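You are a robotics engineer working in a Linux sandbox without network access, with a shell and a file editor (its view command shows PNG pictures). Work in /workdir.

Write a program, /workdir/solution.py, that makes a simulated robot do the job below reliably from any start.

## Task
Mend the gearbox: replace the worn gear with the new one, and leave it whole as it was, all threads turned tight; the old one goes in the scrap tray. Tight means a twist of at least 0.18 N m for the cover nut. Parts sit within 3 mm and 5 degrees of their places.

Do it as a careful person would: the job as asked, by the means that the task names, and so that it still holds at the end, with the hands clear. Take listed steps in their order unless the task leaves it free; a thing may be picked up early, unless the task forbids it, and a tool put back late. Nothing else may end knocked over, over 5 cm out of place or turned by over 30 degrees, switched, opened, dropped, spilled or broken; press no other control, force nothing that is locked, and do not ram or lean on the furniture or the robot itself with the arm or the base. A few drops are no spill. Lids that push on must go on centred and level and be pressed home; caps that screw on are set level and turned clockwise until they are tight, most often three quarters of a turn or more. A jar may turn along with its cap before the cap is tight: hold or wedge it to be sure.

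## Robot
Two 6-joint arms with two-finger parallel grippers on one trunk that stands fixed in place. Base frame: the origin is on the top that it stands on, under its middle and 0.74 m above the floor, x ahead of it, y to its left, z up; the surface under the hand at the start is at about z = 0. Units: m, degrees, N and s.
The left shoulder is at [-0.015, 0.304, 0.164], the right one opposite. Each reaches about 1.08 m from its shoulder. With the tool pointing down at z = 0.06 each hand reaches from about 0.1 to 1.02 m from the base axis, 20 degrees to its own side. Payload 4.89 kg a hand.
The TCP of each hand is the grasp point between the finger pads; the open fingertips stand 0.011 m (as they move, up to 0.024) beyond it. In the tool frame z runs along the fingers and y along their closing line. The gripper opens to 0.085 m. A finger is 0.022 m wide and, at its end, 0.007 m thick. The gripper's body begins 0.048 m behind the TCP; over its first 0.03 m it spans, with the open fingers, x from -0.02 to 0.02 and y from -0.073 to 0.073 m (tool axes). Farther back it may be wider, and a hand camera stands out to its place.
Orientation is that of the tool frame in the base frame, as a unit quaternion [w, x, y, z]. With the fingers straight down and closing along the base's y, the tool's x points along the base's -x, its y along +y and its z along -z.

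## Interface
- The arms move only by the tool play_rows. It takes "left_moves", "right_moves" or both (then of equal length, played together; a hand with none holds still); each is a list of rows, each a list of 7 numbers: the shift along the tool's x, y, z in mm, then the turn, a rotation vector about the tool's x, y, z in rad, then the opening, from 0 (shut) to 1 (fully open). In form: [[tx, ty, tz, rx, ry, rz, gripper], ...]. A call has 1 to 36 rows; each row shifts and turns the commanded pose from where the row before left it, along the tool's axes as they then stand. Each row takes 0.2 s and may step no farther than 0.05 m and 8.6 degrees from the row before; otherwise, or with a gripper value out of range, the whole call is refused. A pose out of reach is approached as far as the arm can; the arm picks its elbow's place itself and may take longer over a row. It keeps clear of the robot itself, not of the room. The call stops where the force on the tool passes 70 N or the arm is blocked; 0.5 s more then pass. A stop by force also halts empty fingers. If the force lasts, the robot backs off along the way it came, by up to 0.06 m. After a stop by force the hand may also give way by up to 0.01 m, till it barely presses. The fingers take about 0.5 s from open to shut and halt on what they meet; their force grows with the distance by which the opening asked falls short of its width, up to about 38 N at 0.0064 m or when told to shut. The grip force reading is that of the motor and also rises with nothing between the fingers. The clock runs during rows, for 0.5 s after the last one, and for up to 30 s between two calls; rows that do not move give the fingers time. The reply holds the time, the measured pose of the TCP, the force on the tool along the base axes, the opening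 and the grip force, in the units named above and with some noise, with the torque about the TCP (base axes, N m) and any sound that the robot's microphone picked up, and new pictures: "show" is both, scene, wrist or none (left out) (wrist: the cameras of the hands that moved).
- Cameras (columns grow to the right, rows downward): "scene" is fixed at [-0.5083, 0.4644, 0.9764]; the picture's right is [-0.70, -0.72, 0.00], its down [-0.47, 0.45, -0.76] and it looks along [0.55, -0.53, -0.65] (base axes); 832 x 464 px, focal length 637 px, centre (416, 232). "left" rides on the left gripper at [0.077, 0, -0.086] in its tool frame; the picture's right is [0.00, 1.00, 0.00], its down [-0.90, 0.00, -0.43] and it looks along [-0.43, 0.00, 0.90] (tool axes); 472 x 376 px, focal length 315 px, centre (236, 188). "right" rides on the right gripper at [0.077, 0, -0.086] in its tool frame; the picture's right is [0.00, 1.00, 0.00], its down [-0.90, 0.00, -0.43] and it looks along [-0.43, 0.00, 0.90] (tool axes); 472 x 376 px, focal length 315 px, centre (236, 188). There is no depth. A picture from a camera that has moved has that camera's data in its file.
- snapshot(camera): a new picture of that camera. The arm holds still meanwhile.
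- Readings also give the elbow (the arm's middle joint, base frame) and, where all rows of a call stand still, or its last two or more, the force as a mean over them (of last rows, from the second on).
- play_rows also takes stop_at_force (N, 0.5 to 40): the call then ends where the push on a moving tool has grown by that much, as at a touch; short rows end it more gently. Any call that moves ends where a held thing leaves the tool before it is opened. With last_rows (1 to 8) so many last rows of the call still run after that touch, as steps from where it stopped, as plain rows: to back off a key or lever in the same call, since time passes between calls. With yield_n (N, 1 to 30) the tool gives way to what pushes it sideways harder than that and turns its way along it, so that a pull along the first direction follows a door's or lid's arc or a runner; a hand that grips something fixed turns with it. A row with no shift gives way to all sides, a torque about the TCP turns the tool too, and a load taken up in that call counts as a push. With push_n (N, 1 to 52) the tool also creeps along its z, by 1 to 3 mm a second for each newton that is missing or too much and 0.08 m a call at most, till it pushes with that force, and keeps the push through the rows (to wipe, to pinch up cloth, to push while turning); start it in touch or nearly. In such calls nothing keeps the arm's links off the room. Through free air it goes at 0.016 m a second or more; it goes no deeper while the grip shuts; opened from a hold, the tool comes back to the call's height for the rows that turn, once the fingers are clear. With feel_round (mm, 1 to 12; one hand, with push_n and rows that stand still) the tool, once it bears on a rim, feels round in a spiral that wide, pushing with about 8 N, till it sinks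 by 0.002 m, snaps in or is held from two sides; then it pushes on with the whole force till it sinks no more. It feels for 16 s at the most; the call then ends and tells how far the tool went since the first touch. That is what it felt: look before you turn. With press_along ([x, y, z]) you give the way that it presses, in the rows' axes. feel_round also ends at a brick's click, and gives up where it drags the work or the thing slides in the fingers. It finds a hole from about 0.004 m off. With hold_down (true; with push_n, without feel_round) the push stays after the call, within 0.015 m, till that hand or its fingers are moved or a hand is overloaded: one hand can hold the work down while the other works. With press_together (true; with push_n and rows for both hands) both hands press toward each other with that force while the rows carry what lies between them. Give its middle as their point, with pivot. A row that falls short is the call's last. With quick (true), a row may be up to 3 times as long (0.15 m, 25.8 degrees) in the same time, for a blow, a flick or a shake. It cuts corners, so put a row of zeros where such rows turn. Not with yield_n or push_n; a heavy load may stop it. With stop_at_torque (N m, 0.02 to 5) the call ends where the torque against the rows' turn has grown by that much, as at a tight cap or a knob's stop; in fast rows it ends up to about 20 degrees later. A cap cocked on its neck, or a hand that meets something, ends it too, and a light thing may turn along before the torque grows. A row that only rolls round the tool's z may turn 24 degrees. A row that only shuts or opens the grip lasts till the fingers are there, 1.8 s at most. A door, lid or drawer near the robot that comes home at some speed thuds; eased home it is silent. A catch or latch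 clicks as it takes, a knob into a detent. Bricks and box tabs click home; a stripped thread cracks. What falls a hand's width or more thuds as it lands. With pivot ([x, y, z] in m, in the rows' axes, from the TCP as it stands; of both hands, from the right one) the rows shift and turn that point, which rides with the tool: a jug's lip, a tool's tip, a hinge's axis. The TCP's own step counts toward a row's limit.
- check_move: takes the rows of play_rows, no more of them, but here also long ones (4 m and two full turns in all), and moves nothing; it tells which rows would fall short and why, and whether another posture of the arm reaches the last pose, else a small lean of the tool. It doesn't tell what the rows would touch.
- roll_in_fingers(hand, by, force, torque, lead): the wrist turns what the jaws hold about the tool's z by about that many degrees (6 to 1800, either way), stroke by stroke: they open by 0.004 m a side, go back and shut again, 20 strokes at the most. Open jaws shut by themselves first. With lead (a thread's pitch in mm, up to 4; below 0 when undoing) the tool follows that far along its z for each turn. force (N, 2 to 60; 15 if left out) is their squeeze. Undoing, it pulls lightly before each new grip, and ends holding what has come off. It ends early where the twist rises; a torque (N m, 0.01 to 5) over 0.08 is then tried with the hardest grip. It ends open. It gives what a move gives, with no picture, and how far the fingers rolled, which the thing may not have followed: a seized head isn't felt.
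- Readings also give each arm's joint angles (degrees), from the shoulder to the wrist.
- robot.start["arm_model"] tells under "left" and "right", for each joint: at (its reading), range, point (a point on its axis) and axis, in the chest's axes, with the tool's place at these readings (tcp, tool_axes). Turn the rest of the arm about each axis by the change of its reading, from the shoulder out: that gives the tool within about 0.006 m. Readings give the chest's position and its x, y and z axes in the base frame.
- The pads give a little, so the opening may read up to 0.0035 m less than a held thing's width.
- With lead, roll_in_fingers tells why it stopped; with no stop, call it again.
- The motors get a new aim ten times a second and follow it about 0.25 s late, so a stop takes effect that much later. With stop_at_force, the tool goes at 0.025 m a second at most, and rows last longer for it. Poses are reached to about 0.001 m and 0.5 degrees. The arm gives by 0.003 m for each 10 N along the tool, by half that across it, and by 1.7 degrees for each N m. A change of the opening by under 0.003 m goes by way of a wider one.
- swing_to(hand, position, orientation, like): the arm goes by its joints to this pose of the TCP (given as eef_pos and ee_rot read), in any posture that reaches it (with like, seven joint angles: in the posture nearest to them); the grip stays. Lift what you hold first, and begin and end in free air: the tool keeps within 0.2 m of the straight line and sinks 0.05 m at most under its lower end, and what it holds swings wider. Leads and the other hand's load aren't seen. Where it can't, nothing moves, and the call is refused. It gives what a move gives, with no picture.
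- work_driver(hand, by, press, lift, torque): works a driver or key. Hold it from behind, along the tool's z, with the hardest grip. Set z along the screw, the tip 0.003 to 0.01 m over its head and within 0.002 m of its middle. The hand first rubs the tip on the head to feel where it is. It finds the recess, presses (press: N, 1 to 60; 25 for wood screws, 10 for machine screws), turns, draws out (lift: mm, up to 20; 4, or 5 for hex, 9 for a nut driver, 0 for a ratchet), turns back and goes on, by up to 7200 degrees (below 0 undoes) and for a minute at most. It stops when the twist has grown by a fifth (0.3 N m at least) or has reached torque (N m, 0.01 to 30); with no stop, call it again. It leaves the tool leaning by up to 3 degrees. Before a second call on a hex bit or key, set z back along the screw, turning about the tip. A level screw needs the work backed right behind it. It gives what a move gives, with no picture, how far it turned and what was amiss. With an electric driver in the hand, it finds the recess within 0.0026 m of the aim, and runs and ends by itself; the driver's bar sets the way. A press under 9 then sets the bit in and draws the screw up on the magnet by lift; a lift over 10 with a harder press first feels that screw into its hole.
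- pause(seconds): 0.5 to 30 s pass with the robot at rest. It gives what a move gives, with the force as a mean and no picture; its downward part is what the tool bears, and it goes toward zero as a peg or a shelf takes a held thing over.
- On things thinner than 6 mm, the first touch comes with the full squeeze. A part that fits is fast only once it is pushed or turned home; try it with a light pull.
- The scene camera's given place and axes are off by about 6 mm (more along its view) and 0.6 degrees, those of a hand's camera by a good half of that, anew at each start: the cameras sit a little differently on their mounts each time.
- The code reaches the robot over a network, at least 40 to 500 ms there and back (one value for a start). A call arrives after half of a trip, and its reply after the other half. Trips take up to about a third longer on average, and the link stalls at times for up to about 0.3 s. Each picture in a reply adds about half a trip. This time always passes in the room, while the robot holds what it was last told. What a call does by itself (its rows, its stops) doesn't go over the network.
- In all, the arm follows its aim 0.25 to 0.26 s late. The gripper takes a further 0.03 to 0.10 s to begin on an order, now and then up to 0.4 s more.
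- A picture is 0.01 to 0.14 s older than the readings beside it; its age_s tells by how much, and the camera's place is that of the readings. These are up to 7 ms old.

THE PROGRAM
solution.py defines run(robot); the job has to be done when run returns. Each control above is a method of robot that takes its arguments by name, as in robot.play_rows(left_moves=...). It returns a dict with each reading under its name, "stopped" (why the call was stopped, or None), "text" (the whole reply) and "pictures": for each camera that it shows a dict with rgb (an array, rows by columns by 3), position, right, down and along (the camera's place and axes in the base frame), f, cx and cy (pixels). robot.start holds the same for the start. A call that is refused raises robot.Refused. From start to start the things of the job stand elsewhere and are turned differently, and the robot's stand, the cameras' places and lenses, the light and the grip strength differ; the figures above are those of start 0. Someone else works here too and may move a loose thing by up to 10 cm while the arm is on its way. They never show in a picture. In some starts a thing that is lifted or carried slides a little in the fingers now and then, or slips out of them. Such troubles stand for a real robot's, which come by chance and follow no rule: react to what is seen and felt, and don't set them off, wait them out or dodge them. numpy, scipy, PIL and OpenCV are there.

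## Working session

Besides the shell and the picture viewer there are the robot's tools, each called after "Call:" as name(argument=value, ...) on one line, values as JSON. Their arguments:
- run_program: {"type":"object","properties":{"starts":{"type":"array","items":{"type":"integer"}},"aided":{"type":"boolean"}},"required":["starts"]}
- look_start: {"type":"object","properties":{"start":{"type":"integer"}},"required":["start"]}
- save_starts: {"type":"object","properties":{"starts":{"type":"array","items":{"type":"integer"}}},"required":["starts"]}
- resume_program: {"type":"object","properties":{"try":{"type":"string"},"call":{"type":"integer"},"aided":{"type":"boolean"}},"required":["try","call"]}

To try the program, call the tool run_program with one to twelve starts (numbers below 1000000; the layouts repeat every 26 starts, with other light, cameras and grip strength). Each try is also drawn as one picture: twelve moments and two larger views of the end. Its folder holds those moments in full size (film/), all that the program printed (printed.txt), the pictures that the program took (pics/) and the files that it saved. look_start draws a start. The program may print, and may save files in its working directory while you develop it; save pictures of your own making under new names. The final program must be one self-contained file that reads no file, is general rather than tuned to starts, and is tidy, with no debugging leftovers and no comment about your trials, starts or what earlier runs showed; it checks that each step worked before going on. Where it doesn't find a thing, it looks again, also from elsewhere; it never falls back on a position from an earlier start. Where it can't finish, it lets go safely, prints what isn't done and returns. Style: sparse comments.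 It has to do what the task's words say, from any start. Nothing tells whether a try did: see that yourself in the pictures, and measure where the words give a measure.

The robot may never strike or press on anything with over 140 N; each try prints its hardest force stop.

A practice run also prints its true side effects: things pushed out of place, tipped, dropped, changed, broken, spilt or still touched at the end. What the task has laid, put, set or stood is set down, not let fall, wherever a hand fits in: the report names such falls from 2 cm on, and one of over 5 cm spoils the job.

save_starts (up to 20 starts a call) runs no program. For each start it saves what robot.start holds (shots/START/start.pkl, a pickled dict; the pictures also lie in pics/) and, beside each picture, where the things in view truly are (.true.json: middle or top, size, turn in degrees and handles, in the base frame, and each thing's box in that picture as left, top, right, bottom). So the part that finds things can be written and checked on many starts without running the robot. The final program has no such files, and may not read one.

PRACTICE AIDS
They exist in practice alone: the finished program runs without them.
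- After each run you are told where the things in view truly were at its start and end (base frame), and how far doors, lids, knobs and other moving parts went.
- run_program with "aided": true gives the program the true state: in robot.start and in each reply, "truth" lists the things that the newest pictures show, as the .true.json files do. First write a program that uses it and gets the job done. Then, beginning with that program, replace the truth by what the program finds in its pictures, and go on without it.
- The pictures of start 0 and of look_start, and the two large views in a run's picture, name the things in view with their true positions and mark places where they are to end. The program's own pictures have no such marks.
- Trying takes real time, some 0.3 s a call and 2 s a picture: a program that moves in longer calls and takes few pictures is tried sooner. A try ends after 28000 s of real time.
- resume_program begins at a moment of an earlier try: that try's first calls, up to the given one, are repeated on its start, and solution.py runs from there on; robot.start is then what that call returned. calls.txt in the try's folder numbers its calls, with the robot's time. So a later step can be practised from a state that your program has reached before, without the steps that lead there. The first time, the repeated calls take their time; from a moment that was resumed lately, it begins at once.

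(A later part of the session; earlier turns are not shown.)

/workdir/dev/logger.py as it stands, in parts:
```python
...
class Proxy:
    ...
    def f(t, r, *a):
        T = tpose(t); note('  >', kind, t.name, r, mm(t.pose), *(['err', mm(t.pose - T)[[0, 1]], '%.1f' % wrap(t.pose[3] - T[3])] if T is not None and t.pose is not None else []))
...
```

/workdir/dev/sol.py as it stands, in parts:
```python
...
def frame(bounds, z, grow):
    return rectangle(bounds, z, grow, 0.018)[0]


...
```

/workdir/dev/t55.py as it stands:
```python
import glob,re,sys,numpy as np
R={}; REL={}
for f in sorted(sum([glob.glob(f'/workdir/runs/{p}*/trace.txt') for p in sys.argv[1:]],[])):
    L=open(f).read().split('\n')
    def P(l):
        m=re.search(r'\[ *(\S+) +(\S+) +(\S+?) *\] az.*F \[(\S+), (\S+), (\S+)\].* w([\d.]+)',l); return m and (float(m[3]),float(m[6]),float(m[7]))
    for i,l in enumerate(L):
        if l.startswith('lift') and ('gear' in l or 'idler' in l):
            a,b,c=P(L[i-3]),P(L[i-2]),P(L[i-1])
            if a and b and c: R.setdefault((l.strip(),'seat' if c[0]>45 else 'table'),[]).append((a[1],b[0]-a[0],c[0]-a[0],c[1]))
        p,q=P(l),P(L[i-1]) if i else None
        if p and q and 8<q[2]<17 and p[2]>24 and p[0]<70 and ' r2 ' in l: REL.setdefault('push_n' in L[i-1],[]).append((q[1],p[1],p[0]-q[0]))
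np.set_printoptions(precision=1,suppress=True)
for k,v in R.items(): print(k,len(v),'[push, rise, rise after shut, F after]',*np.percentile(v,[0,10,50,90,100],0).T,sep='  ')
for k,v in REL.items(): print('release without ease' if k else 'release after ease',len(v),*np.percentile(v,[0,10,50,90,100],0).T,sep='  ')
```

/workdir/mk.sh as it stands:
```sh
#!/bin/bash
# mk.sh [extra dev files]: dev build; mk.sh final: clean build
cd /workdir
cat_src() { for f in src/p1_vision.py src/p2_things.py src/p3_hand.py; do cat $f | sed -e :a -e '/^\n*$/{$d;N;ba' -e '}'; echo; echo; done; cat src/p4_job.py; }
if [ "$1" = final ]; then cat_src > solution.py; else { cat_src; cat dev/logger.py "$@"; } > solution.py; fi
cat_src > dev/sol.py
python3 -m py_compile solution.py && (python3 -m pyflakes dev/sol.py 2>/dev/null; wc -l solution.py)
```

```bash
cd /workdir && python3 dev/t55.py 043; grep -h "> held" runs/043*/trace.txt | head -20; grep -h -A12 "^grasp \(idler\|worn\|new\)" runs/043_start273/trace.txt | cut -c1-150 | head -60
```

```text
('lift idler', 'seat')  6  [push, rise, rise after shut, F after]  [-0.8 -0.6  1.1  2.9  3.3]  [1.  1.  1.  1.2 1.2]  [0.9 1.  1.1 1.3 1.4]  [-0.2 -0.2  0.1  0.3  0.3]
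('lift worn gear', 'seat')  6  [push, rise, rise after shut, F after]  [-0.1  0.   0.4  0.8  0.8]  [0.8 0.9 1.2 1.5 1.6]  [0.7 0.8 1.3 1.5 1.6]  [0.1 0.1 0.2 0.5 0.5]
('lift new gear', 'table')  6  [push, rise, rise after shut, F after]  [-0.7 -0.3  0.   2.1  3.4]  [0.9 0.9 1.1 1.4 1.6]  [1.  1.  1.1 1.4 1.6]  [-0.   0.   0.1  0.2  0.3]
('lift idler', 'table')  6  [push, rise, rise after shut, F after]  [0.  0.1 0.5 0.8 0.8]  [1.  1.  1.  1.3 1.4]  [0.9 1.  1.1 1.2 1.3]  [0.  0.1 0.2 0.5 0.6]
release after ease  24  [-0.9 -0.6  0.1  0.9  1.6]  [-0.2 -0.1  0.1  0.2  0.3]  [-0.4 -0.1  0.   0.1  0.3]
grasp idler
   #131 256s r r2 stop_at=6 [133.1  23.6  68.6] az-85.4 t0.3 F [-1.1, -0.6, 0.1] T 0.0 w26.0 
   #132 257s r r1  [132.   23.5  68.6] az-85.4 t0.3 F [0.4, -1.2, -1.0] T 0.01 w26.0 
   #133 259s r r9 push_n=3 [132.3  23.8  59.7] az-85.4 t0.3 F [-0.02, -0.1, 0.22] T 0.0 w26.0 
   #134 260s r r3 push_n=3 [132.3  23.8  59.7] az-85.4 t0.1 F [-0.07, -0.46, 2.67] T 0.01 w26.0 
   #135 261s r r1  [131.3  23.6  59.8] az-85.4 t0.3 F [-0.5, 0.9, -0.2] T -0.01 w26.0 
   #136 262s r r1  [132.2  24.6  60.7] az-85.4 t0.3 F [-0.7, -0.1, -0.8] T 0.0 w26.0 
   #137 263s r r1  [131.7  24.5  61.9] az-85.4 t0.3 F [-1.2, 0.2, 0.3] T 0.02 w26.0 
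   #138 265s r r2  [131.8  24.6  61.9] az-85.4 t0.3 F [0.43, -0.02, 0.3] T -0.01 w16.0 
lift idler
   #139 267s r r2 stop_at=9 [131.7  24.   95.6] az-85.2 t0.5 F [-0.7, 1.0, 0.0] T -0.03 w16.0 
park idler
set_down idler 
--
grasp worn gear
   #151 292s r r3 stop_at=6 [134.1  -0.7  57.8] az94.6 t0.2 F [-0.1, -0.6, -0.1] T -0.02 w26.6 
   #152 293s r r1  [133.9  -2.5  58.5] az94.6 t0.2 F [-0.3, 0.3, -0.2] T -0.01 w26.6 
   #153 296s r r8 push_n=3 [133.9  -2.6  50.9] az94.6 t0.2 F [0.01, 0.19, 0.03] T -0.01 w26.6 
   #154 297s r r3 push_n=3 [134.   -2.4  50.7] az94.6 t0.2 F [-0.19, -0.48, 3.36] T -0.04 w26.6 
   #155 298s r r1  [133.9  -2.5  50.7] az94.6 t0.2 F [0.6, -0.5, 0.3] T -0.02 w26.6 
   #156 299s r r1  [133.8  -2.7  52.3] az94.6 t0.2 F [-0.5, -0.1, 1.0] T 0.0 w26.6 
   #157 300s r r2  [133.8  -2.7  52.3] az94.6 t0.2 F [-0.06, -0.01, 0.45] T 0.0 w11.5 
lift worn gear
   #158 302s r r2 stop_at=9 [135.1  -2.7  79.4] az94.7 t0.2 F [0.3, -0.8, -0.2] T -0.03 w11.5 
set_down worn gear 
   #160 305s r r12  [ 71.9 217.5  99. ] az89.7 t0.4 F [0.0, -0.3, 0.9] T -0.01 w11.5 
   #161 308s r r3 stop_at=6 [ 75.7 215.6  48.7] az90.3 t0.3 F [0.6, 0.4, -0.2] T -0.01 w11.5 
--
grasp new gear
   #182 346s l r3 stop_at=6 [  82.  -272.5   41.8] az120.2 t0.3 F [0.3, 0.1, -0.2] T -0.01 w26.4 
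   #183 347s l r1  [  81.8 -273.4   40.8] az120.2 t0.3 F [0.7, 0.5, 0.0] T 0.0 w26.4 
   #184 350s l r9 push_n=3 [  81.8 -273.7   31.6] az120.2 t0.2 F [-0.27, 0.12, 0.98] T 0.04 w26.4 
   #185 351s l r3 push_n=3 [  81.8 -273.7   31.6] az120.2 t0.2 F [-0.31, 0.85, 2.84] T 0.0 w26.4 
   #186 352s l r1  [  81.8 -273.7   31.7] az120.2 t0.3 F [-0.1, -0.5, 0.7] T 0.03 w26.4 
   #187 353s l r1  [  81.9 -273.5   33.3] az120.2 t0.3 F [-0.5, 1.1, -0.4] T 0.01 w26.4 
   #188 354s l r2  [  81.9 -273.5   33.3] az119.7 t0.3 F [0.09, -0.15, 0.27] T 0.01 w10.4 
lift new gear
   #189 356s l r1 stop_at=9 [  82.7 -273.5   44.2] az119.8 t0.4 F [-1.5, -0.5, -0.8] T -0.03 w10.4 
insert new gear
   #191 360s l r18  [132.6  -1.1  96.3] az94.6 t0.2 F [0.1, 0.6, -0.3] T 0.0 w10.4 
   #192 362s l r1 stop_at=6 [134.2  -2.9  81.5] az94.6 t0.3 F [-0.9, -0.4, 0.3] T -0.02 w10.4 
--
grasp idler
   #210 389s l r3 stop_at=6 [213.9  10.   40.1] az164.9 t0.0 F [0.0, -0.1, -0.2] T -0.04 w25.7 
   #211 390s l r1  [212.2  10.7  41.3] az164.9 t0.1 F [0.5, -1.2, -0.2] T 0.0 w25.7 
   #212 391s l r1  [212.5   8.7  39.5] az165.4 t0.0 F [0.8, -0.2, 0.0] T 0.03 w25.7 
   #213 392s l r1  [212.3   9.6  40.9] az165.1 t0.1 F [0.9, -0.1, -0.6] T -0.01 w25.7 
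   #214 394s l r9 push_n=3 [211.7   9.2  32.1] az164.9 t0.0 F [-0.11, -0.01, 0.05] T -0.02 w25.7 
   #215 396s l r3 push_n=3 [211.9   9.7  31.8] az164.9 t0.0 F [-0.14, -0.56, 2.08] T -0.02 w25.7 
   #216 397s l r1  [211.2   9.1  32. ] az164.9 t0.0 F [0.6, 0.0, 2.8] T 0.02 w25.7 
   #217 398s l r1  [211.3   9.2  32. ] az164.9 t0.0 F [0.8, 0.4, 0.3] T -0.03 w25.7 
   #218 398s l r1  [211.3  10.2  32.7] az164.9 t0.1 F [-0.1, 0.0, 0.3] T -0.03 w25.7 
   #219 400s l r1  [211.3  10.   33.7] az164.9 t0.0 F [0.1, -0.4, -0.1] T 0.0 w25.7 
   #220 401s l r2  [211.4  10.   33.7] az164.9 t0.0 F [0.02, 0.03, 0.06] T 0.01 w16.1 
lift idler
```

```bash
cd /workdir && cat > dev/m_fake.py <<'E'

# ---- dev only: pretend a hard stop once at each kind of short move
import inspect as _ins
_pr = Proxy.play_rows; DONE = set()
def play_rows(s, **k):
    L = _pr(s, **k)
    st = _ins.stack(0); names = [f.function for f in st]
    if 'recover' in names: return L
    part = next((f.frame.f_locals.get('part') or f.frame.f_locals.get('nut') for f in st if f.function in ('take_off', 'discard', 'put_on', 'tighten')), None)
    step = next((n for n in names if n in ('take_off', 'discard', 'put_on', 'tighten')), None)
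    key = (step, part and part.name, names[2], names[3])
    if key in {('take_off', 'cover nut', 'roll', 'unscrew'), ('take_off', 'idler', 'grip', 'release'), ('discard', 'worn gear', 'grip', 'grasp'),
               ('put_on', 'new gear', 'grip', 'release'), ('put_on', 'idler', 'grip', 'grasp'), ('put_on', 'idler', 'ease', 'release'), ('put_on', 'cover', 'grip', 'release'),
               ('put_on', 'cover nut', 'grip', 'release'), ('tighten', 'cover nut', 'grip', 'regrip')} and key not in DONE:
        DONE.add(key); L = dict(L, stopped='FAKE passed its limit ' + ' '.join(key))
    return L
Proxy.play_rows = play_rows
E
./mk.sh dev/m_fake.py
```

```text
1582 solution.py
```

Call:
run_program(starts=[265,273])

```text
start 265: the program ran to its end; ended at 732 s after 440 calls; force stops 0; side effects: none; picture: runs/044_start265/film.png
truly, at the start (base frame, m): gearbox housing middle [0.138, -0.013, 0.029], turned -118.0 degrees; new gear middle [0.283, 0.097, 0.009], turned 2.0 degrees; gearbox cover middle [0.13, -0.029, 0.04], turned -118.0 degrees; cover nut middle [0.13, -0.029, 0.054], turned -118.0 degrees; scrap tray top [0.157, -0.218, 0.004], turned -94.0 degrees; gearbox leaflet middle [0.449, -0.014, 0.133], turned -87.0 degrees; red jack plug middle [0.538, -0.431, 0.006], turned -90.0 degrees; green jack plug middle [0.538, -0.459, 0.006], turned -90.0 degrees; red patch lead middle [0.385, -0.43, 0.003]; green patch lead middle [0.385, -0.46, 0.003]; white jack plug middle [0.538, 0.411, 0.006], turned -90.0 degrees; yellow jack plug middle [0.538, 0.441, 0.006], turned -90.0 degrees; blue jack plug middle [0.538, 0.471, 0.006], turned -90.0 degrees; white patch lead middle [0.385, 0.41, 0.003]; yellow patch lead middle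 [0.385, 0.44, 0.003]
truly, at the end (base frame, m): gearbox housing middle [0.136, -0.012, 0.029], turned -119.0 degrees; gearbox cover middle [0.128, -0.028, 0.039], turned -119.0 degrees; cover nut middle [0.128, -0.028, 0.054], turned 142.0 degrees; worn gear middle [0.158, -0.215, 0.013], turned -119.0 degrees; scrap tray top [0.157, -0.218, 0.004], turned -94.0 degrees; scrap tray middle [0.157, -0.218, 0.006], turned -94.0 degrees; gearbox leaflet middle [0.449, -0.014, 0.133], turned -87.0 degrees; spares tray middle [0.131, 0.196, 0.006], turned -106.0 degrees; red jack plug middle [0.232, -0.431, 0.006], turned -90.0 degrees; green jack plug middle [0.232, -0.459, 0.006], turned -90.0 degrees; red patch lead middle [0.385, -0.43, 0.003]
Trouble: the left arm met something (FAKE passed its limit take_off cover nut roll unscrew).
Trouble: the left arm met something (FAKE passed its limit take_off idler grip release).
Trouble: the left arm met something (FAKE passed its limit discard worn gear grip grasp).
Trouble: the left arm met something (FAKE passed its limit put_on new gear grip release).
Trouble: the left arm met something (FAKE passed its limit put_on idler grip grasp).
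Trouble: the left arm met something (FAKE passed its limit put_on idler ease release).
Trouble: the cover slipped out of the fingers.
Trouble: the left arm met something (FAKE passed its limit put_on cover grip release).
Trouble: the left arm met something (FAKE passed its limit put_on cover nut grip release).
Trouble: the left arm met something (FAKE passed its limit tighten cover nut grip regrip).
The cover nut is tight at 0.33 N m.
The gearbox is mended.
clock 732.2 calls 440 cpu 39

start 273: the program ran to its end; ended at 850 s after 479 calls; force stops 0; side effects: none; picture: runs/044_start273/film.png
truly, at the start (base frame, m): gearbox housing middle [0.133, 0.006, 0.029], turned 94.0 degrees; new gear middle [0.082, -0.273, 0.009], turned -129.0 degrees; gearbox cover middle [0.132, 0.024, 0.04], turned 94.0 degrees; cover nut middle [0.132, 0.024, 0.054], turned 94.0 degrees; scrap tray top [0.074, 0.216, 0.004], turned 75.0 degrees
truly, at the end (base frame, m): gearbox housing middle [0.131, 0.004, 0.029], turned 95.0 degrees; new gear middle [0.131, -0.004, 0.028], turned -153.0 degrees; idler gear middle [0.129, 0.022, 0.035], turned 115.0 degrees; gearbox cover middle [0.129, 0.022, 0.039], turned 95.0 degrees; cover nut middle [0.129, 0.022, 0.054], turned -83.0 degrees; worn gear middle [0.073, 0.214, 0.013], turned 83.0 degrees; scrap tray top [0.074, 0.216, 0.004], turned 75.0 degrees; scrap tray middle [0.074, 0.216, 0.006], turned 75.0 degrees; spares tray middle [0.058, -0.185, 0.006], turned 88.0 degrees; gearbox leaflet middle [-0.217, -0.001, 0.133], turned 79.0 degrees
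Trouble: the right arm met something (FAKE passed its limit take_off cover nut roll unscrew).
Trouble: the right arm met something (FAKE passed its limit take_off idler grip release).
Trouble: the right arm met something (FAKE passed its limit discard worn gear grip grasp).
Trouble: the left arm met something (FAKE passed its limit put_on new gear grip release).
Trouble: the left arm met something (FAKE passed its limit put_on idler grip grasp).
Trouble: the fingers missed the idler.
Trouble: the left arm met something (FAKE passed its limit put_on idler ease release).
Trouble: the right arm met something (FAKE passed its limit put_on cover grip release).
Trouble: the right arm met something (FAKE passed its limit put_on cover nut grip release).
Trouble: the right arm met something (FAKE passed its limit tighten cover nut grip regrip).
The cover nut is tight at 0.36 N m.
The gearbox is mended.
clock 850.2 calls 479 cpu 62
```

```bash
cd /workdir && ./mk.sh final && cp solution.py dev/final_045.py && rm -rf dev/src_045 && cp -r src dev/src_045 && grep -n -i -E "open\(|pickle|truth|FAKE|dev only|start [0-9]" solution.py; awk 'length>120' solution.py | wc -l
```

```text
1470 solution.py
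0
```

Call:
run_program(starts=[284,285,286,287,288,289,290,291,292,293,294,295])

```text
start 284: the program ran to its end; ended at 768 s after 396 calls; force stops 0; side effects: none; picture: runs/045_start284/film.png
truly, at the start (base frame, m): gearbox housing middle [0.183, 0.049, 0.029], turned -82.0 degrees; new gear middle [0.182, 0.26, 0.013], turned -7.0 degrees; gearbox cover middle [0.185, 0.031, 0.04], turned -82.0 degrees; cover nut middle [0.185, 0.031, 0.054], turned -82.0 degrees; gearbox leaflet middle [0.421, 0.017, 0.133], turned -73.0 degrees; white jack plug middle [0.538, 0.461, 0.006], turned -90.0 degrees; yellow jack plug middle [0.538, 0.491, 0.006], turned -90.0 degrees; blue jack plug middle [0.538, 0.521, 0.006], turned -90.0 degrees; white patch lead middle [0.385, 0.46, 0.003]; yellow patch lead middle [0.385, 0.49, 0.003]; blue patch lead middle [0.385, 0.52, 0.003]; white jack plug middle [0.232, 0.461, 0.006], turned -90.0 degrees; yellow jack plug middle [0.232, 0.491, 0.006], turned -90.0 degrees
truly, at the end (base frame, m): gearbox housing middle [0.181, 0.049, 0.029], turned -82.0 degrees; gearbox cover middle [0.184, 0.031, 0.039], turned -83.0 degrees; cover nut middle [0.184, 0.031, 0.054], turned -14.0 degrees; worn gear middle [0.137, -0.146, 0.013], turned -75.0 degrees; scrap tray top [0.138, -0.149, 0.004], turned -95.0 degrees; gearbox leaflet middle [0.423, 0.017, 0.133], turned -73.0 degrees; scrap tray middle [0.138, -0.149, 0.006], turned -95.0 degrees; spares tray middle [0.149, 0.24, 0.006], turned -91.0 degrees; red jack plug middle [0.232, -0.381, 0.006], turned -90.0 degrees
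Trouble: the fingers missed the cover nut.
The cover nut is tight at 0.38 N m.
The gearbox is mended.

start 285: the program ran to its end; ended at 730 s after 379 calls; force stops 0; side effects: none; picture: runs/045_start285/film.png
truly, at the start (base frame, m): gearbox housing middle [0.171, -0.007, 0.029], turned -115.0 degrees; new gear middle [0.294, 0.113, 0.009], turned -8.0 degrees; gearbox cover middle [0.164, -0.023, 0.04], turned -115.0 degrees; cover nut middle [0.164, -0.023, 0.054], turned -115.0 degrees; scrap tray top [0.195, -0.226, 0.004], turned -84.0 degrees; gearbox leaflet middle [0.466, -0.002, 0.133], turned -79.0 degrees; red jack plug middle [0.538, -0.431, 0.006], turned -90.0 degrees; red patch lead middle [0.385, -0.43, 0.003]; green jack plug middle [0.538, -0.459, 0.006], turned -90.0 degrees; green patch lead middle [0.385, -0.46, 0.003]; red jack plug middle [0.232, -0.431, 0.006], turned -90.0 degrees; white jack plug middle [0.538, 0.411, 0.006], turned -90.0 degrees
truly, at the end (base frame, m): gearbox housing middle [0.169, -0.005, 0.029], turned -116.0 degrees; gearbox cover middle [0.161, -0.021, 0.039], turned -116.0 degrees; cover nut middle [0.161, -0.021, 0.054], turned -52.0 degrees; worn gear middle [0.193, -0.227, 0.013], turned -120.0 degrees; scrap tray top [0.195, -0.226, 0.004], turned -84.0 degrees; scrap tray middle [0.195, -0.226, 0.006], turned -84.0 degrees; gearbox leaflet middle [0.466, -0.002, 0.133], turned -79.0 degrees; spares tray middle [0.145, 0.195, 0.006], turned -96.0 degrees; red jack plug middle [0.232, -0.431, 0.006], turned -90.0 degrees; green jack plug middle [0.232, -0.459, 0.006], turned -90.0 degrees; red patch lead middle [0.385, -0.43, 0.003]
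Trouble: the fingers missed the new gear.
The cover nut is tight at 0.29 N m.
The gearbox is mended.

start 286: the program ran to its end; ended at 563 s after 336 calls; force stops 0; side effects: none; picture: runs/045_start286/film.png
truly, at the start (base frame, m): gearbox housing middle [0.138, -0.063, 0.029], turned -81.0 degrees; new gear middle [0.164, 0.144, 0.013], turned -39.0 degrees; gearbox cover middle [0.141, -0.081, 0.04], turned -81.0 degrees; cover nut middle [0.141, -0.081, 0.054], turned -81.0 degrees; scrap tray top [0.136, -0.265, 0.004], turned -85.0 degrees; gearbox leaflet middle [0.454, -0.09, 0.133], turned -83.0 degrees; green jack plug middle [0.538, -0.509, 0.006], turned -90.0 degrees; red jack plug middle [0.538, -0.481, 0.006], turned -90.0 degrees; green patch lead middle [0.385, -0.51, 0.003]; red patch lead middle [0.385, -0.48, 0.003]; spares tray middle [0.185, 0.171, 0.006], turned -91.0 degrees
truly, at the end (base frame, m): gearbox housing middle [0.136, -0.064, 0.029], turned -82.0 degrees; idler gear middle [0.138, -0.082, 0.035], turned -8.0 degrees; gearbox cover middle [0.138, -0.082, 0.039], turned -82.0 degrees; cover nut middle [0.138, -0.082, 0.054], turned 79.0 degrees; worn gear middle [0.135, -0.264, 0.013], turned -165.0 degrees; scrap tray top [0.136, -0.265, 0.004], turned -85.0 degrees; scrap tray middle [0.136, -0.265, 0.006], turned -85.0 degrees; gearbox leaflet middle [0.454, -0.09, 0.133], turned -83.0 degrees; spares tray middle [0.185, 0.171, 0.006], turned -91.0 degrees; red jack plug middle [0.232, -0.481, 0.006], turned -90.0 degrees
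The cover nut is tight at 0.34 N m.
The gearbox is mended.

start 287: the program ran to its end; ended at 664 s after 376 calls; force stops 0; side effects: none; picture: runs/045_start287/film.png
truly, at the start (base frame, m): gearbox housing middle [0.137, 0.1, 0.029], turned -95.0 degrees; new gear middle [0.235, 0.166, 0.009], turned 54.0 degrees; gearbox cover middle [0.136, 0.082, 0.04], turned -95.0 degrees; cover nut middle [0.136, 0.082, 0.054], turned -95.0 degrees; scrap tray top [0.14, -0.117, 0.004], turned -101.0 degrees; gearbox leaflet middle [0.415, 0.062, 0.133], turned -100.0 degrees; white patch lead middle [0.385, 0.51, 0.003]; yellow patch lead middle [0.385, 0.54, 0.003]; blue patch lead middle [0.385, 0.57, 0.003]; white jack plug middle [0.538, 0.511, 0.006], turned -90.0 degrees; yellow jack plug middle [0.538, 0.541, 0.006], turned -90.0 degrees; blue jack plug middle [0.538, 0.571, 0.006], turned -90.0 degrees; spares tray middle [0.189, 0.318, 0.006], turned -84.0 degrees
truly, at the end (base frame, m): gearbox housing middle [0.137, 0.099, 0.029], turned -95.0 degrees; new gear middle [0.137, 0.107, 0.028], turned -25.0 degrees; idler gear middle [0.135, 0.081, 0.035], turned -139.0 degrees; gearbox cover middle [0.135, 0.081, 0.039], turned -95.0 degrees; cover nut middle [0.135, 0.081, 0.054], turned 109.0 degrees; worn gear middle [0.137, -0.118, 0.013], turned -89.0 degrees; scrap tray top [0.14, -0.118, 0.004], turned -101.0 degrees; scrap tray middle [0.14, -0.118, 0.006], turned -101.0 degrees; spares tray middle [0.189, 0.318, 0.006], turned -84.0 degrees; gearbox leaflet middle [0.415, 0.062, 0.133], turned -100.0 degrees
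The cover nut is tight at 0.29 N m.
The gearbox is mended.

start 288: the program ran to its end; ended at 728 s after 360 calls; force stops 0; side effects: none; picture: runs/045_start288/film.png
truly, at the start (base frame, m): gearbox housing middle [0.174, -0.006, 0.029], turned -99.0 degrees; new gear middle [0.057, 0.234, 0.009], turned 166.0 degrees; gearbox cover middle [0.171, -0.024, 0.04], turned -99.0 degrees; cover nut middle [0.171, -0.024, 0.054], turned -99.0 degrees; gearbox leaflet middle [0.421, -0.035, 0.133], turned -78.0 degrees; red jack plug middle [0.538, -0.431, 0.006], turned -90.0 degrees; green jack plug middle [0.538, -0.459, 0.006], turned -90.0 degrees; white jack plug middle [0.538, 0.411, 0.006], turned -90.0 degrees; red patch lead middle [0.385, -0.43, 0.003]; yellow jack plug middle [0.538, 0.441, 0.006], turned -90.0 degrees; green patch lead middle [0.385, -0.46, 0.003]; white patch lead middle [0.385, 0.41, 0.003]; blue jack plug middle [0.538, 0.471, 0.006], turned -90.0 degrees; yellow patch lead middle [0.385, 0.44, 0.003]; blue patch lead middle [0.385, 0.47, 0.003]
truly, at the end (base frame, m): gearbox housing middle [0.171, -0.004, 0.029], turned -101.0 degrees; gearbox cover middle [0.167, -0.021, 0.039], turned -101.0 degrees; cover nut middle [0.167, -0.022, 0.054], turned -72.0 degrees; worn gear middle [0.162, -0.225, 0.013], turned -106.0 degrees; scrap tray top [0.163, -0.227, 0.004], turned -119.0 degrees; gearbox leaflet middle [0.421, -0.035, 0.133], turned -78.0 degrees; scrap tray middle [0.163, -0.227, 0.006], turned -119.0 degrees; spares tray middle [0.142, 0.191, 0.006], turned -90.0 degrees; red jack plug middle [0.232, -0.431, 0.006], turned -90.0 degrees; green jack plug middle [0.232, -0.459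, 0.006], turned -90.0 degrees; red patch lead middle [0.385, -0.43, 0.003]
The cover nut is tight at 0.38 N m.
The gearbox is mended.

start 289: the program ran to its end; ended at 643 s after 371 calls; force stops 0; side effects: none; picture: runs/045_start289/film.png
truly, at the start (base frame, m): gearbox housing middle [0.217, -0.031, 0.029], turned -54.0 degrees; new gear middle [0.182, 0.151, 0.013], turned 158.0 degrees; gearbox cover middle [0.228, -0.046, 0.04], turned -54.0 degrees; cover nut middle [0.228, -0.046, 0.054], turned -54.0 degrees; scrap tray top [0.183, -0.23, 0.004], turned -80.0 degrees; gearbox leaflet middle [0.466, -0.014, 0.133], turned -98.0 degrees; red jack plug middle [0.538, -0.431, 0.006], turned -90.0 degrees; green jack plug middle [0.538, -0.459, 0.006], turned -90.0 degrees; red patch lead middle [0.385, -0.43, 0.003]; green patch lead middle [0.385, -0.46, 0.003]; white jack plug middle [0.538, 0.411, 0.006], turned -90.0 degrees
truly, at the end (base frame, m): gearbox housing middle [0.217, -0.031, 0.029], turned -54.0 degrees; new gear middle [0.212, -0.024, 0.028], turned 104.0 degrees; idler gear middle [0.228, -0.046, 0.035], turned 172.0 degrees; gearbox cover middle [0.227, -0.046, 0.039], turned -54.0 degrees; cover nut middle [0.228, -0.046, 0.054], turned 63.0 degrees; worn gear middle [0.18, -0.222, 0.013], turned -71.0 degrees; scrap tray top [0.183, -0.23, 0.004], turned -80.0 degrees; gearbox leaflet middle [0.466, -0.014, 0.133], turned -98.0 degrees; spares tray middle [0.171, 0.179, 0.006], turned -123.0 degrees; scrap tray middle [0.183, -0.23, 0.006], turned -80.0 degrees; red jack plug middle [0.232, -0.431, 0.006], turned -90.0 degrees; red patch lead middle [0.385, -0.43, 0.003]
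The cover nut is tight at 0.33 N m.
The gearbox is mended.

start 290: the program ran to its end; ended at 654 s after 353 calls; force stops 0; side effects: none; picture: runs/045_start290/film.png
truly, at the start (base frame, m): gearbox housing middle [0.206, -0.021, 0.029], turned -68.0 degrees; new gear middle [0.237, 0.181, 0.009], turned 115.0 degrees; gearbox cover middle [0.212, -0.038, 0.04], turned -68.0 degrees; cover nut middle [0.212, -0.038, 0.054], turned -68.0 degrees; scrap tray top [0.165, -0.217, 0.004], turned -95.0 degrees; gearbox leaflet middle [0.462, -0.003, 0.133], turned -85.0 degrees; red jack plug middle [0.538, -0.431, 0.006], turned -90.0 degrees; green jack plug middle [0.538, -0.459, 0.006], turned -90.0 degrees; white jack plug middle [0.538, 0.411, 0.006], turned -90.0 degrees; yellow jack plug middle [0.538, 0.441, 0.006], turned -90.0 degrees; white patch lead middle [0.385, 0.41, 0.003]; blue jack plug middle [0.538, 0.471, 0.006], turned -90.0 degrees; yellow patch lead middle [0.385, 0.44, 0.003]; blue patch lead middle [0.385, 0.47, 0.003]; white jack plug middle [0.232, 0.411, 0.006], turned -90.0 degrees
truly, at the end (base frame, m): gearbox housing middle [0.204, -0.022, 0.029], turned -69.0 degrees; new gear middle [0.2, -0.015, 0.028], turned 46.0 degrees; idler gear middle [0.21, -0.04, 0.035], turned -97.0 degrees; gearbox cover middle [0.21, -0.039, 0.039], turned -69.0 degrees; cover nut middle [0.21, -0.039, 0.054], turned 35.0 degrees; worn gear middle [0.167, -0.222, 0.013], turned -90.0 degrees; scrap tray top [0.165, -0.217, 0.004], turned -95.0 degrees; gearbox leaflet middle [0.462, -0.003, 0.133], turned -85.0 degrees; scrap tray middle [0.165, -0.217, 0.006], turned -95.0 degrees; spares tray middle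 [0.15, 0.17, 0.006], turned -95.0 degrees; red jack plug middle [0.232, -0.431, 0.006], turned -90.0 degrees; red patch lead middle [0.385, -0.43, 0.003]
The cover nut is tight at 0.35 N m.
The gearbox is mended.

start 291: the program ran to its end; ended at 648 s after 368 calls; force stops 0; side effects: none; picture: runs/045_start291/film.png
truly, at the start (base frame, m): gearbox housing middle [0.138, -0.013, 0.029], turned -118.0 degrees; new gear middle [0.283, 0.097, 0.009], turned 2.0 degrees; gearbox cover middle [0.13, -0.029, 0.04], turned -118.0 degrees; cover nut middle [0.13, -0.029, 0.054], turned -118.0 degrees; scrap tray top [0.157, -0.218, 0.004], turned -94.0 degrees; gearbox leaflet middle [0.449, -0.014, 0.133], turned -87.0 degrees; green jack plug middle [0.538, -0.459, 0.006], turned -90.0 degrees; red jack plug middle [0.538, -0.431, 0.006], turned -90.0 degrees; green patch lead middle [0.385, -0.46, 0.003]; red patch lead middle [0.385, -0.43, 0.003]; white jack plug middle [0.538, 0.411, 0.006], turned -90.0 degrees
truly, at the end (base frame, m): gearbox housing middle [0.137, -0.012, 0.029], turned -119.0 degrees; gearbox cover middle [0.128, -0.028, 0.039], turned -119.0 degrees; cover nut middle [0.128, -0.028, 0.054], turned -34.0 degrees; worn gear middle [0.16, -0.22, 0.013], turned -121.0 degrees; scrap tray top [0.157, -0.218, 0.004], turned -94.0 degrees; scrap tray middle [0.157, -0.218, 0.006], turned -94.0 degrees; gearbox leaflet middle [0.449, -0.014, 0.133], turned -87.0 degrees; spares tray middle [0.131, 0.196, 0.006], turned -106.0 degrees; red jack plug middle [0.232, -0.431, 0.006], turned -90.0 degrees; green jack plug middle [0.232, -0.459, 0.006], turned -90.0 degrees; red patch lead middle [0.385, -0.43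, 0.003]
Trouble: the fingers missed the new gear.
The cover nut is tight at 0.31 N m.
The gearbox is mended.

start 292: the program ran to its end; ended at 712 s after 339 calls; force stops 0; side effects: none; picture: runs/045_start292/film.png
truly, at the start (base frame, m): gearbox housing middle [0.166, -0.003, 0.029], turned 98.0 degrees; new gear middle [0.029, -0.159, 0.013], turned 124.0 degrees; gearbox cover middle [0.164, 0.015, 0.04], turned 98.0 degrees; cover nut middle [0.164, 0.015, 0.054], turned 98.0 degrees; scrap tray top [0.036, 0.221, 0.004], turned 102.0 degrees
truly, at the end (base frame, m): gearbox housing middle [0.166, -0.003, 0.029], turned 98.0 degrees; new gear middle [0.167, -0.012, 0.028], turned 72.0 degrees; idler gear middle [0.163, 0.015, 0.035], turned 83.0 degrees; gearbox cover middle [0.163, 0.014, 0.039], turned 98.0 degrees; cover nut middle [0.163, 0.014, 0.054], turned 112.0 degrees; worn gear middle [0.039, 0.219, 0.013], turned 104.0 degrees; scrap tray top [0.037, 0.222, 0.004], turned 102.0 degrees; scrap tray middle [0.037, 0.222, 0.006], turned 102.0 degrees; spares tray middle [0.054, -0.198, 0.006], turned 88.0 degrees; gearbox leaflet middle [-0.204, 0.006, 0.133], turned 76.0 degrees
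The cover nut is tight at 0.33 N m.
The gearbox is mended.

start 293: the program ran to its end; ended at 566 s after 343 calls; force stops 0; side effects: none; picture: runs/045_start293/film.png
truly, at the start (base frame, m): gearbox housing middle [0.129, 0.007, 0.029], turned 107.0 degrees; new gear middle [0.016, -0.241, 0.013], turned 102.0 degrees; gearbox cover middle [0.124, 0.024, 0.04], turned 107.0 degrees; cover nut middle [0.124, 0.024, 0.054], turned 107.0 degrees
truly, at the end (base frame, m): gearbox housing middle [0.128, 0.005, 0.029], turned 107.0 degrees; new gear middle [0.13, -0.002, 0.028], turned 31.0 degrees; idler gear middle [0.122, 0.023, 0.035], turned -118.0 degrees; gearbox cover middle [0.123, 0.022, 0.039], turned 107.0 degrees; cover nut middle [0.123, 0.023, 0.054], turned -108.0 degrees; worn gear middle [0.021, 0.227, 0.013], turned 104.0 degrees; scrap tray top [0.023, 0.228, 0.004], turned 114.0 degrees; scrap tray middle [0.023, 0.228, 0.006], turned 114.0 degrees; spares tray middle [0.038, -0.2, 0.006], turned 92.0 degrees; gearbox leaflet middle [-0.231, -0.011, 0.133], turned 91.0 degrees
The cover nut is tight at 0.31 N m.
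The gearbox is mended.

start 294: the program ran to its end; ended at 622 s after 343 calls; force stops 0; side effects: none; picture: runs/045_start294/film.png
truly, at the start (base frame, m): gearbox housing middle [0.179, -0.006, 0.029], turned -103.0 degrees; new gear middle [0.189, 0.222, 0.013], turned -22.0 degrees; gearbox cover middle [0.175, -0.024, 0.04], turned -103.0 degrees; cover nut middle [0.175, -0.024, 0.054], turned -103.0 degrees; scrap tray top [0.156, -0.203, 0.004], turned -100.0 degrees; red jack plug middle [0.538, -0.431, 0.006], turned -90.0 degrees; gearbox leaflet middle [0.454, -0.037, 0.133], turned -78.0 degrees; green jack plug middle [0.538, -0.459, 0.006], turned -90.0 degrees; red patch lead middle [0.385, -0.43, 0.003]; green patch lead middle [0.385, -0.46, 0.003]; white jack plug middle [0.538, 0.411, 0.006], turned -90.0 degrees; white patch lead middle [0.385, 0.41, 0.003]
truly, at the end (base frame, m): gearbox housing middle [0.178, -0.007, 0.029], turned -104.0 degrees; new gear middle [0.18, 0.001, 0.028], turned 54.0 degrees; idler gear middle [0.174, -0.025, 0.035], turned -87.0 degrees; gearbox cover middle [0.174, -0.025, 0.039], turned -103.0 degrees; cover nut middle [0.174, -0.025, 0.054], turned 38.0 degrees; worn gear middle [0.155, -0.203, 0.013], turned -105.0 degrees; scrap tray top [0.156, -0.203, 0.004], turned -100.0 degrees; scrap tray middle [0.156, -0.203, 0.006], turned -100.0 degrees; gearbox leaflet middle [0.454, -0.037, 0.133], turned -78.0 degrees; spares tray middle [0.155, 0.187, 0.006], turned -84.0 degrees; red jack plug middle [0.232, -0.431, 0.006], turned -90.0 degrees; red patch lead middle [0.385, -0.43, 0.003]
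The cover nut is tight at 0.34 N m.
The gearbox is mended.

start 295: the program ran to its end; ended at 600 s after 356 calls; force stops 0; side effects: none; picture: runs/045_start295/film.png
truly, at the start (base frame, m): gearbox housing middle [0.201, -0.009, 0.029], turned -79.0 degrees; new gear middle [0.096, -0.006, 0.009], turned -23.0 degrees; gearbox cover middle [0.205, -0.027, 0.04], turned -79.0 degrees; cover nut middle [0.205, -0.027, 0.054], turned -79.0 degrees; scrap tray top [0.07, -0.212, 0.004], turned -108.0 degrees; red jack plug middle [0.488, -0.431, 0.006], turned -90.0 degrees; gearbox leaflet middle [0.406, -0.046, 0.133], turned -96.0 degrees; green jack plug middle [0.488, -0.459, 0.006], turned -90.0 degrees; red patch lead middle [0.335, -0.43, 0.003]; green patch lead middle [0.335, -0.46, 0.003]; white jack plug middle [0.488, 0.411, 0.006], turned -90.0 degrees; yellow jack plug middle [0.488, 0.441, 0.006], turned -90.0 degrees; blue jack plug middle [0.488, 0.471, 0.006], turned -90.0 degrees; white patch lead middle [0.335, 0.41, 0.003]
truly, at the end (base frame, m): gearbox housing middle [0.199, -0.006, 0.029], turned -80.0 degrees; gearbox cover middle [0.203, -0.024, 0.039], turned -80.0 degrees; cover nut middle [0.203, -0.024, 0.054], turned 47.0 degrees; worn gear middle [0.07, -0.213, 0.013], turned -86.0 degrees; scrap tray top [0.07, -0.212, 0.004], turned -108.0 degrees; gearbox leaflet middle [0.406, -0.046, 0.133], turned -96.0 degrees; scrap tray middle [0.07, -0.212, 0.006], turned -108.0 degrees; spares tray middle [0.087, 0.193, 0.006], turned -89.0 degrees; red patch lead middle [0.335, -0.43, 0.003]; red jack plug middle [0.182, -0.431, 0.006], turned -90.0 degrees
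The cover nut is tight at 0.35 N m.
The gearbox is mended.
```

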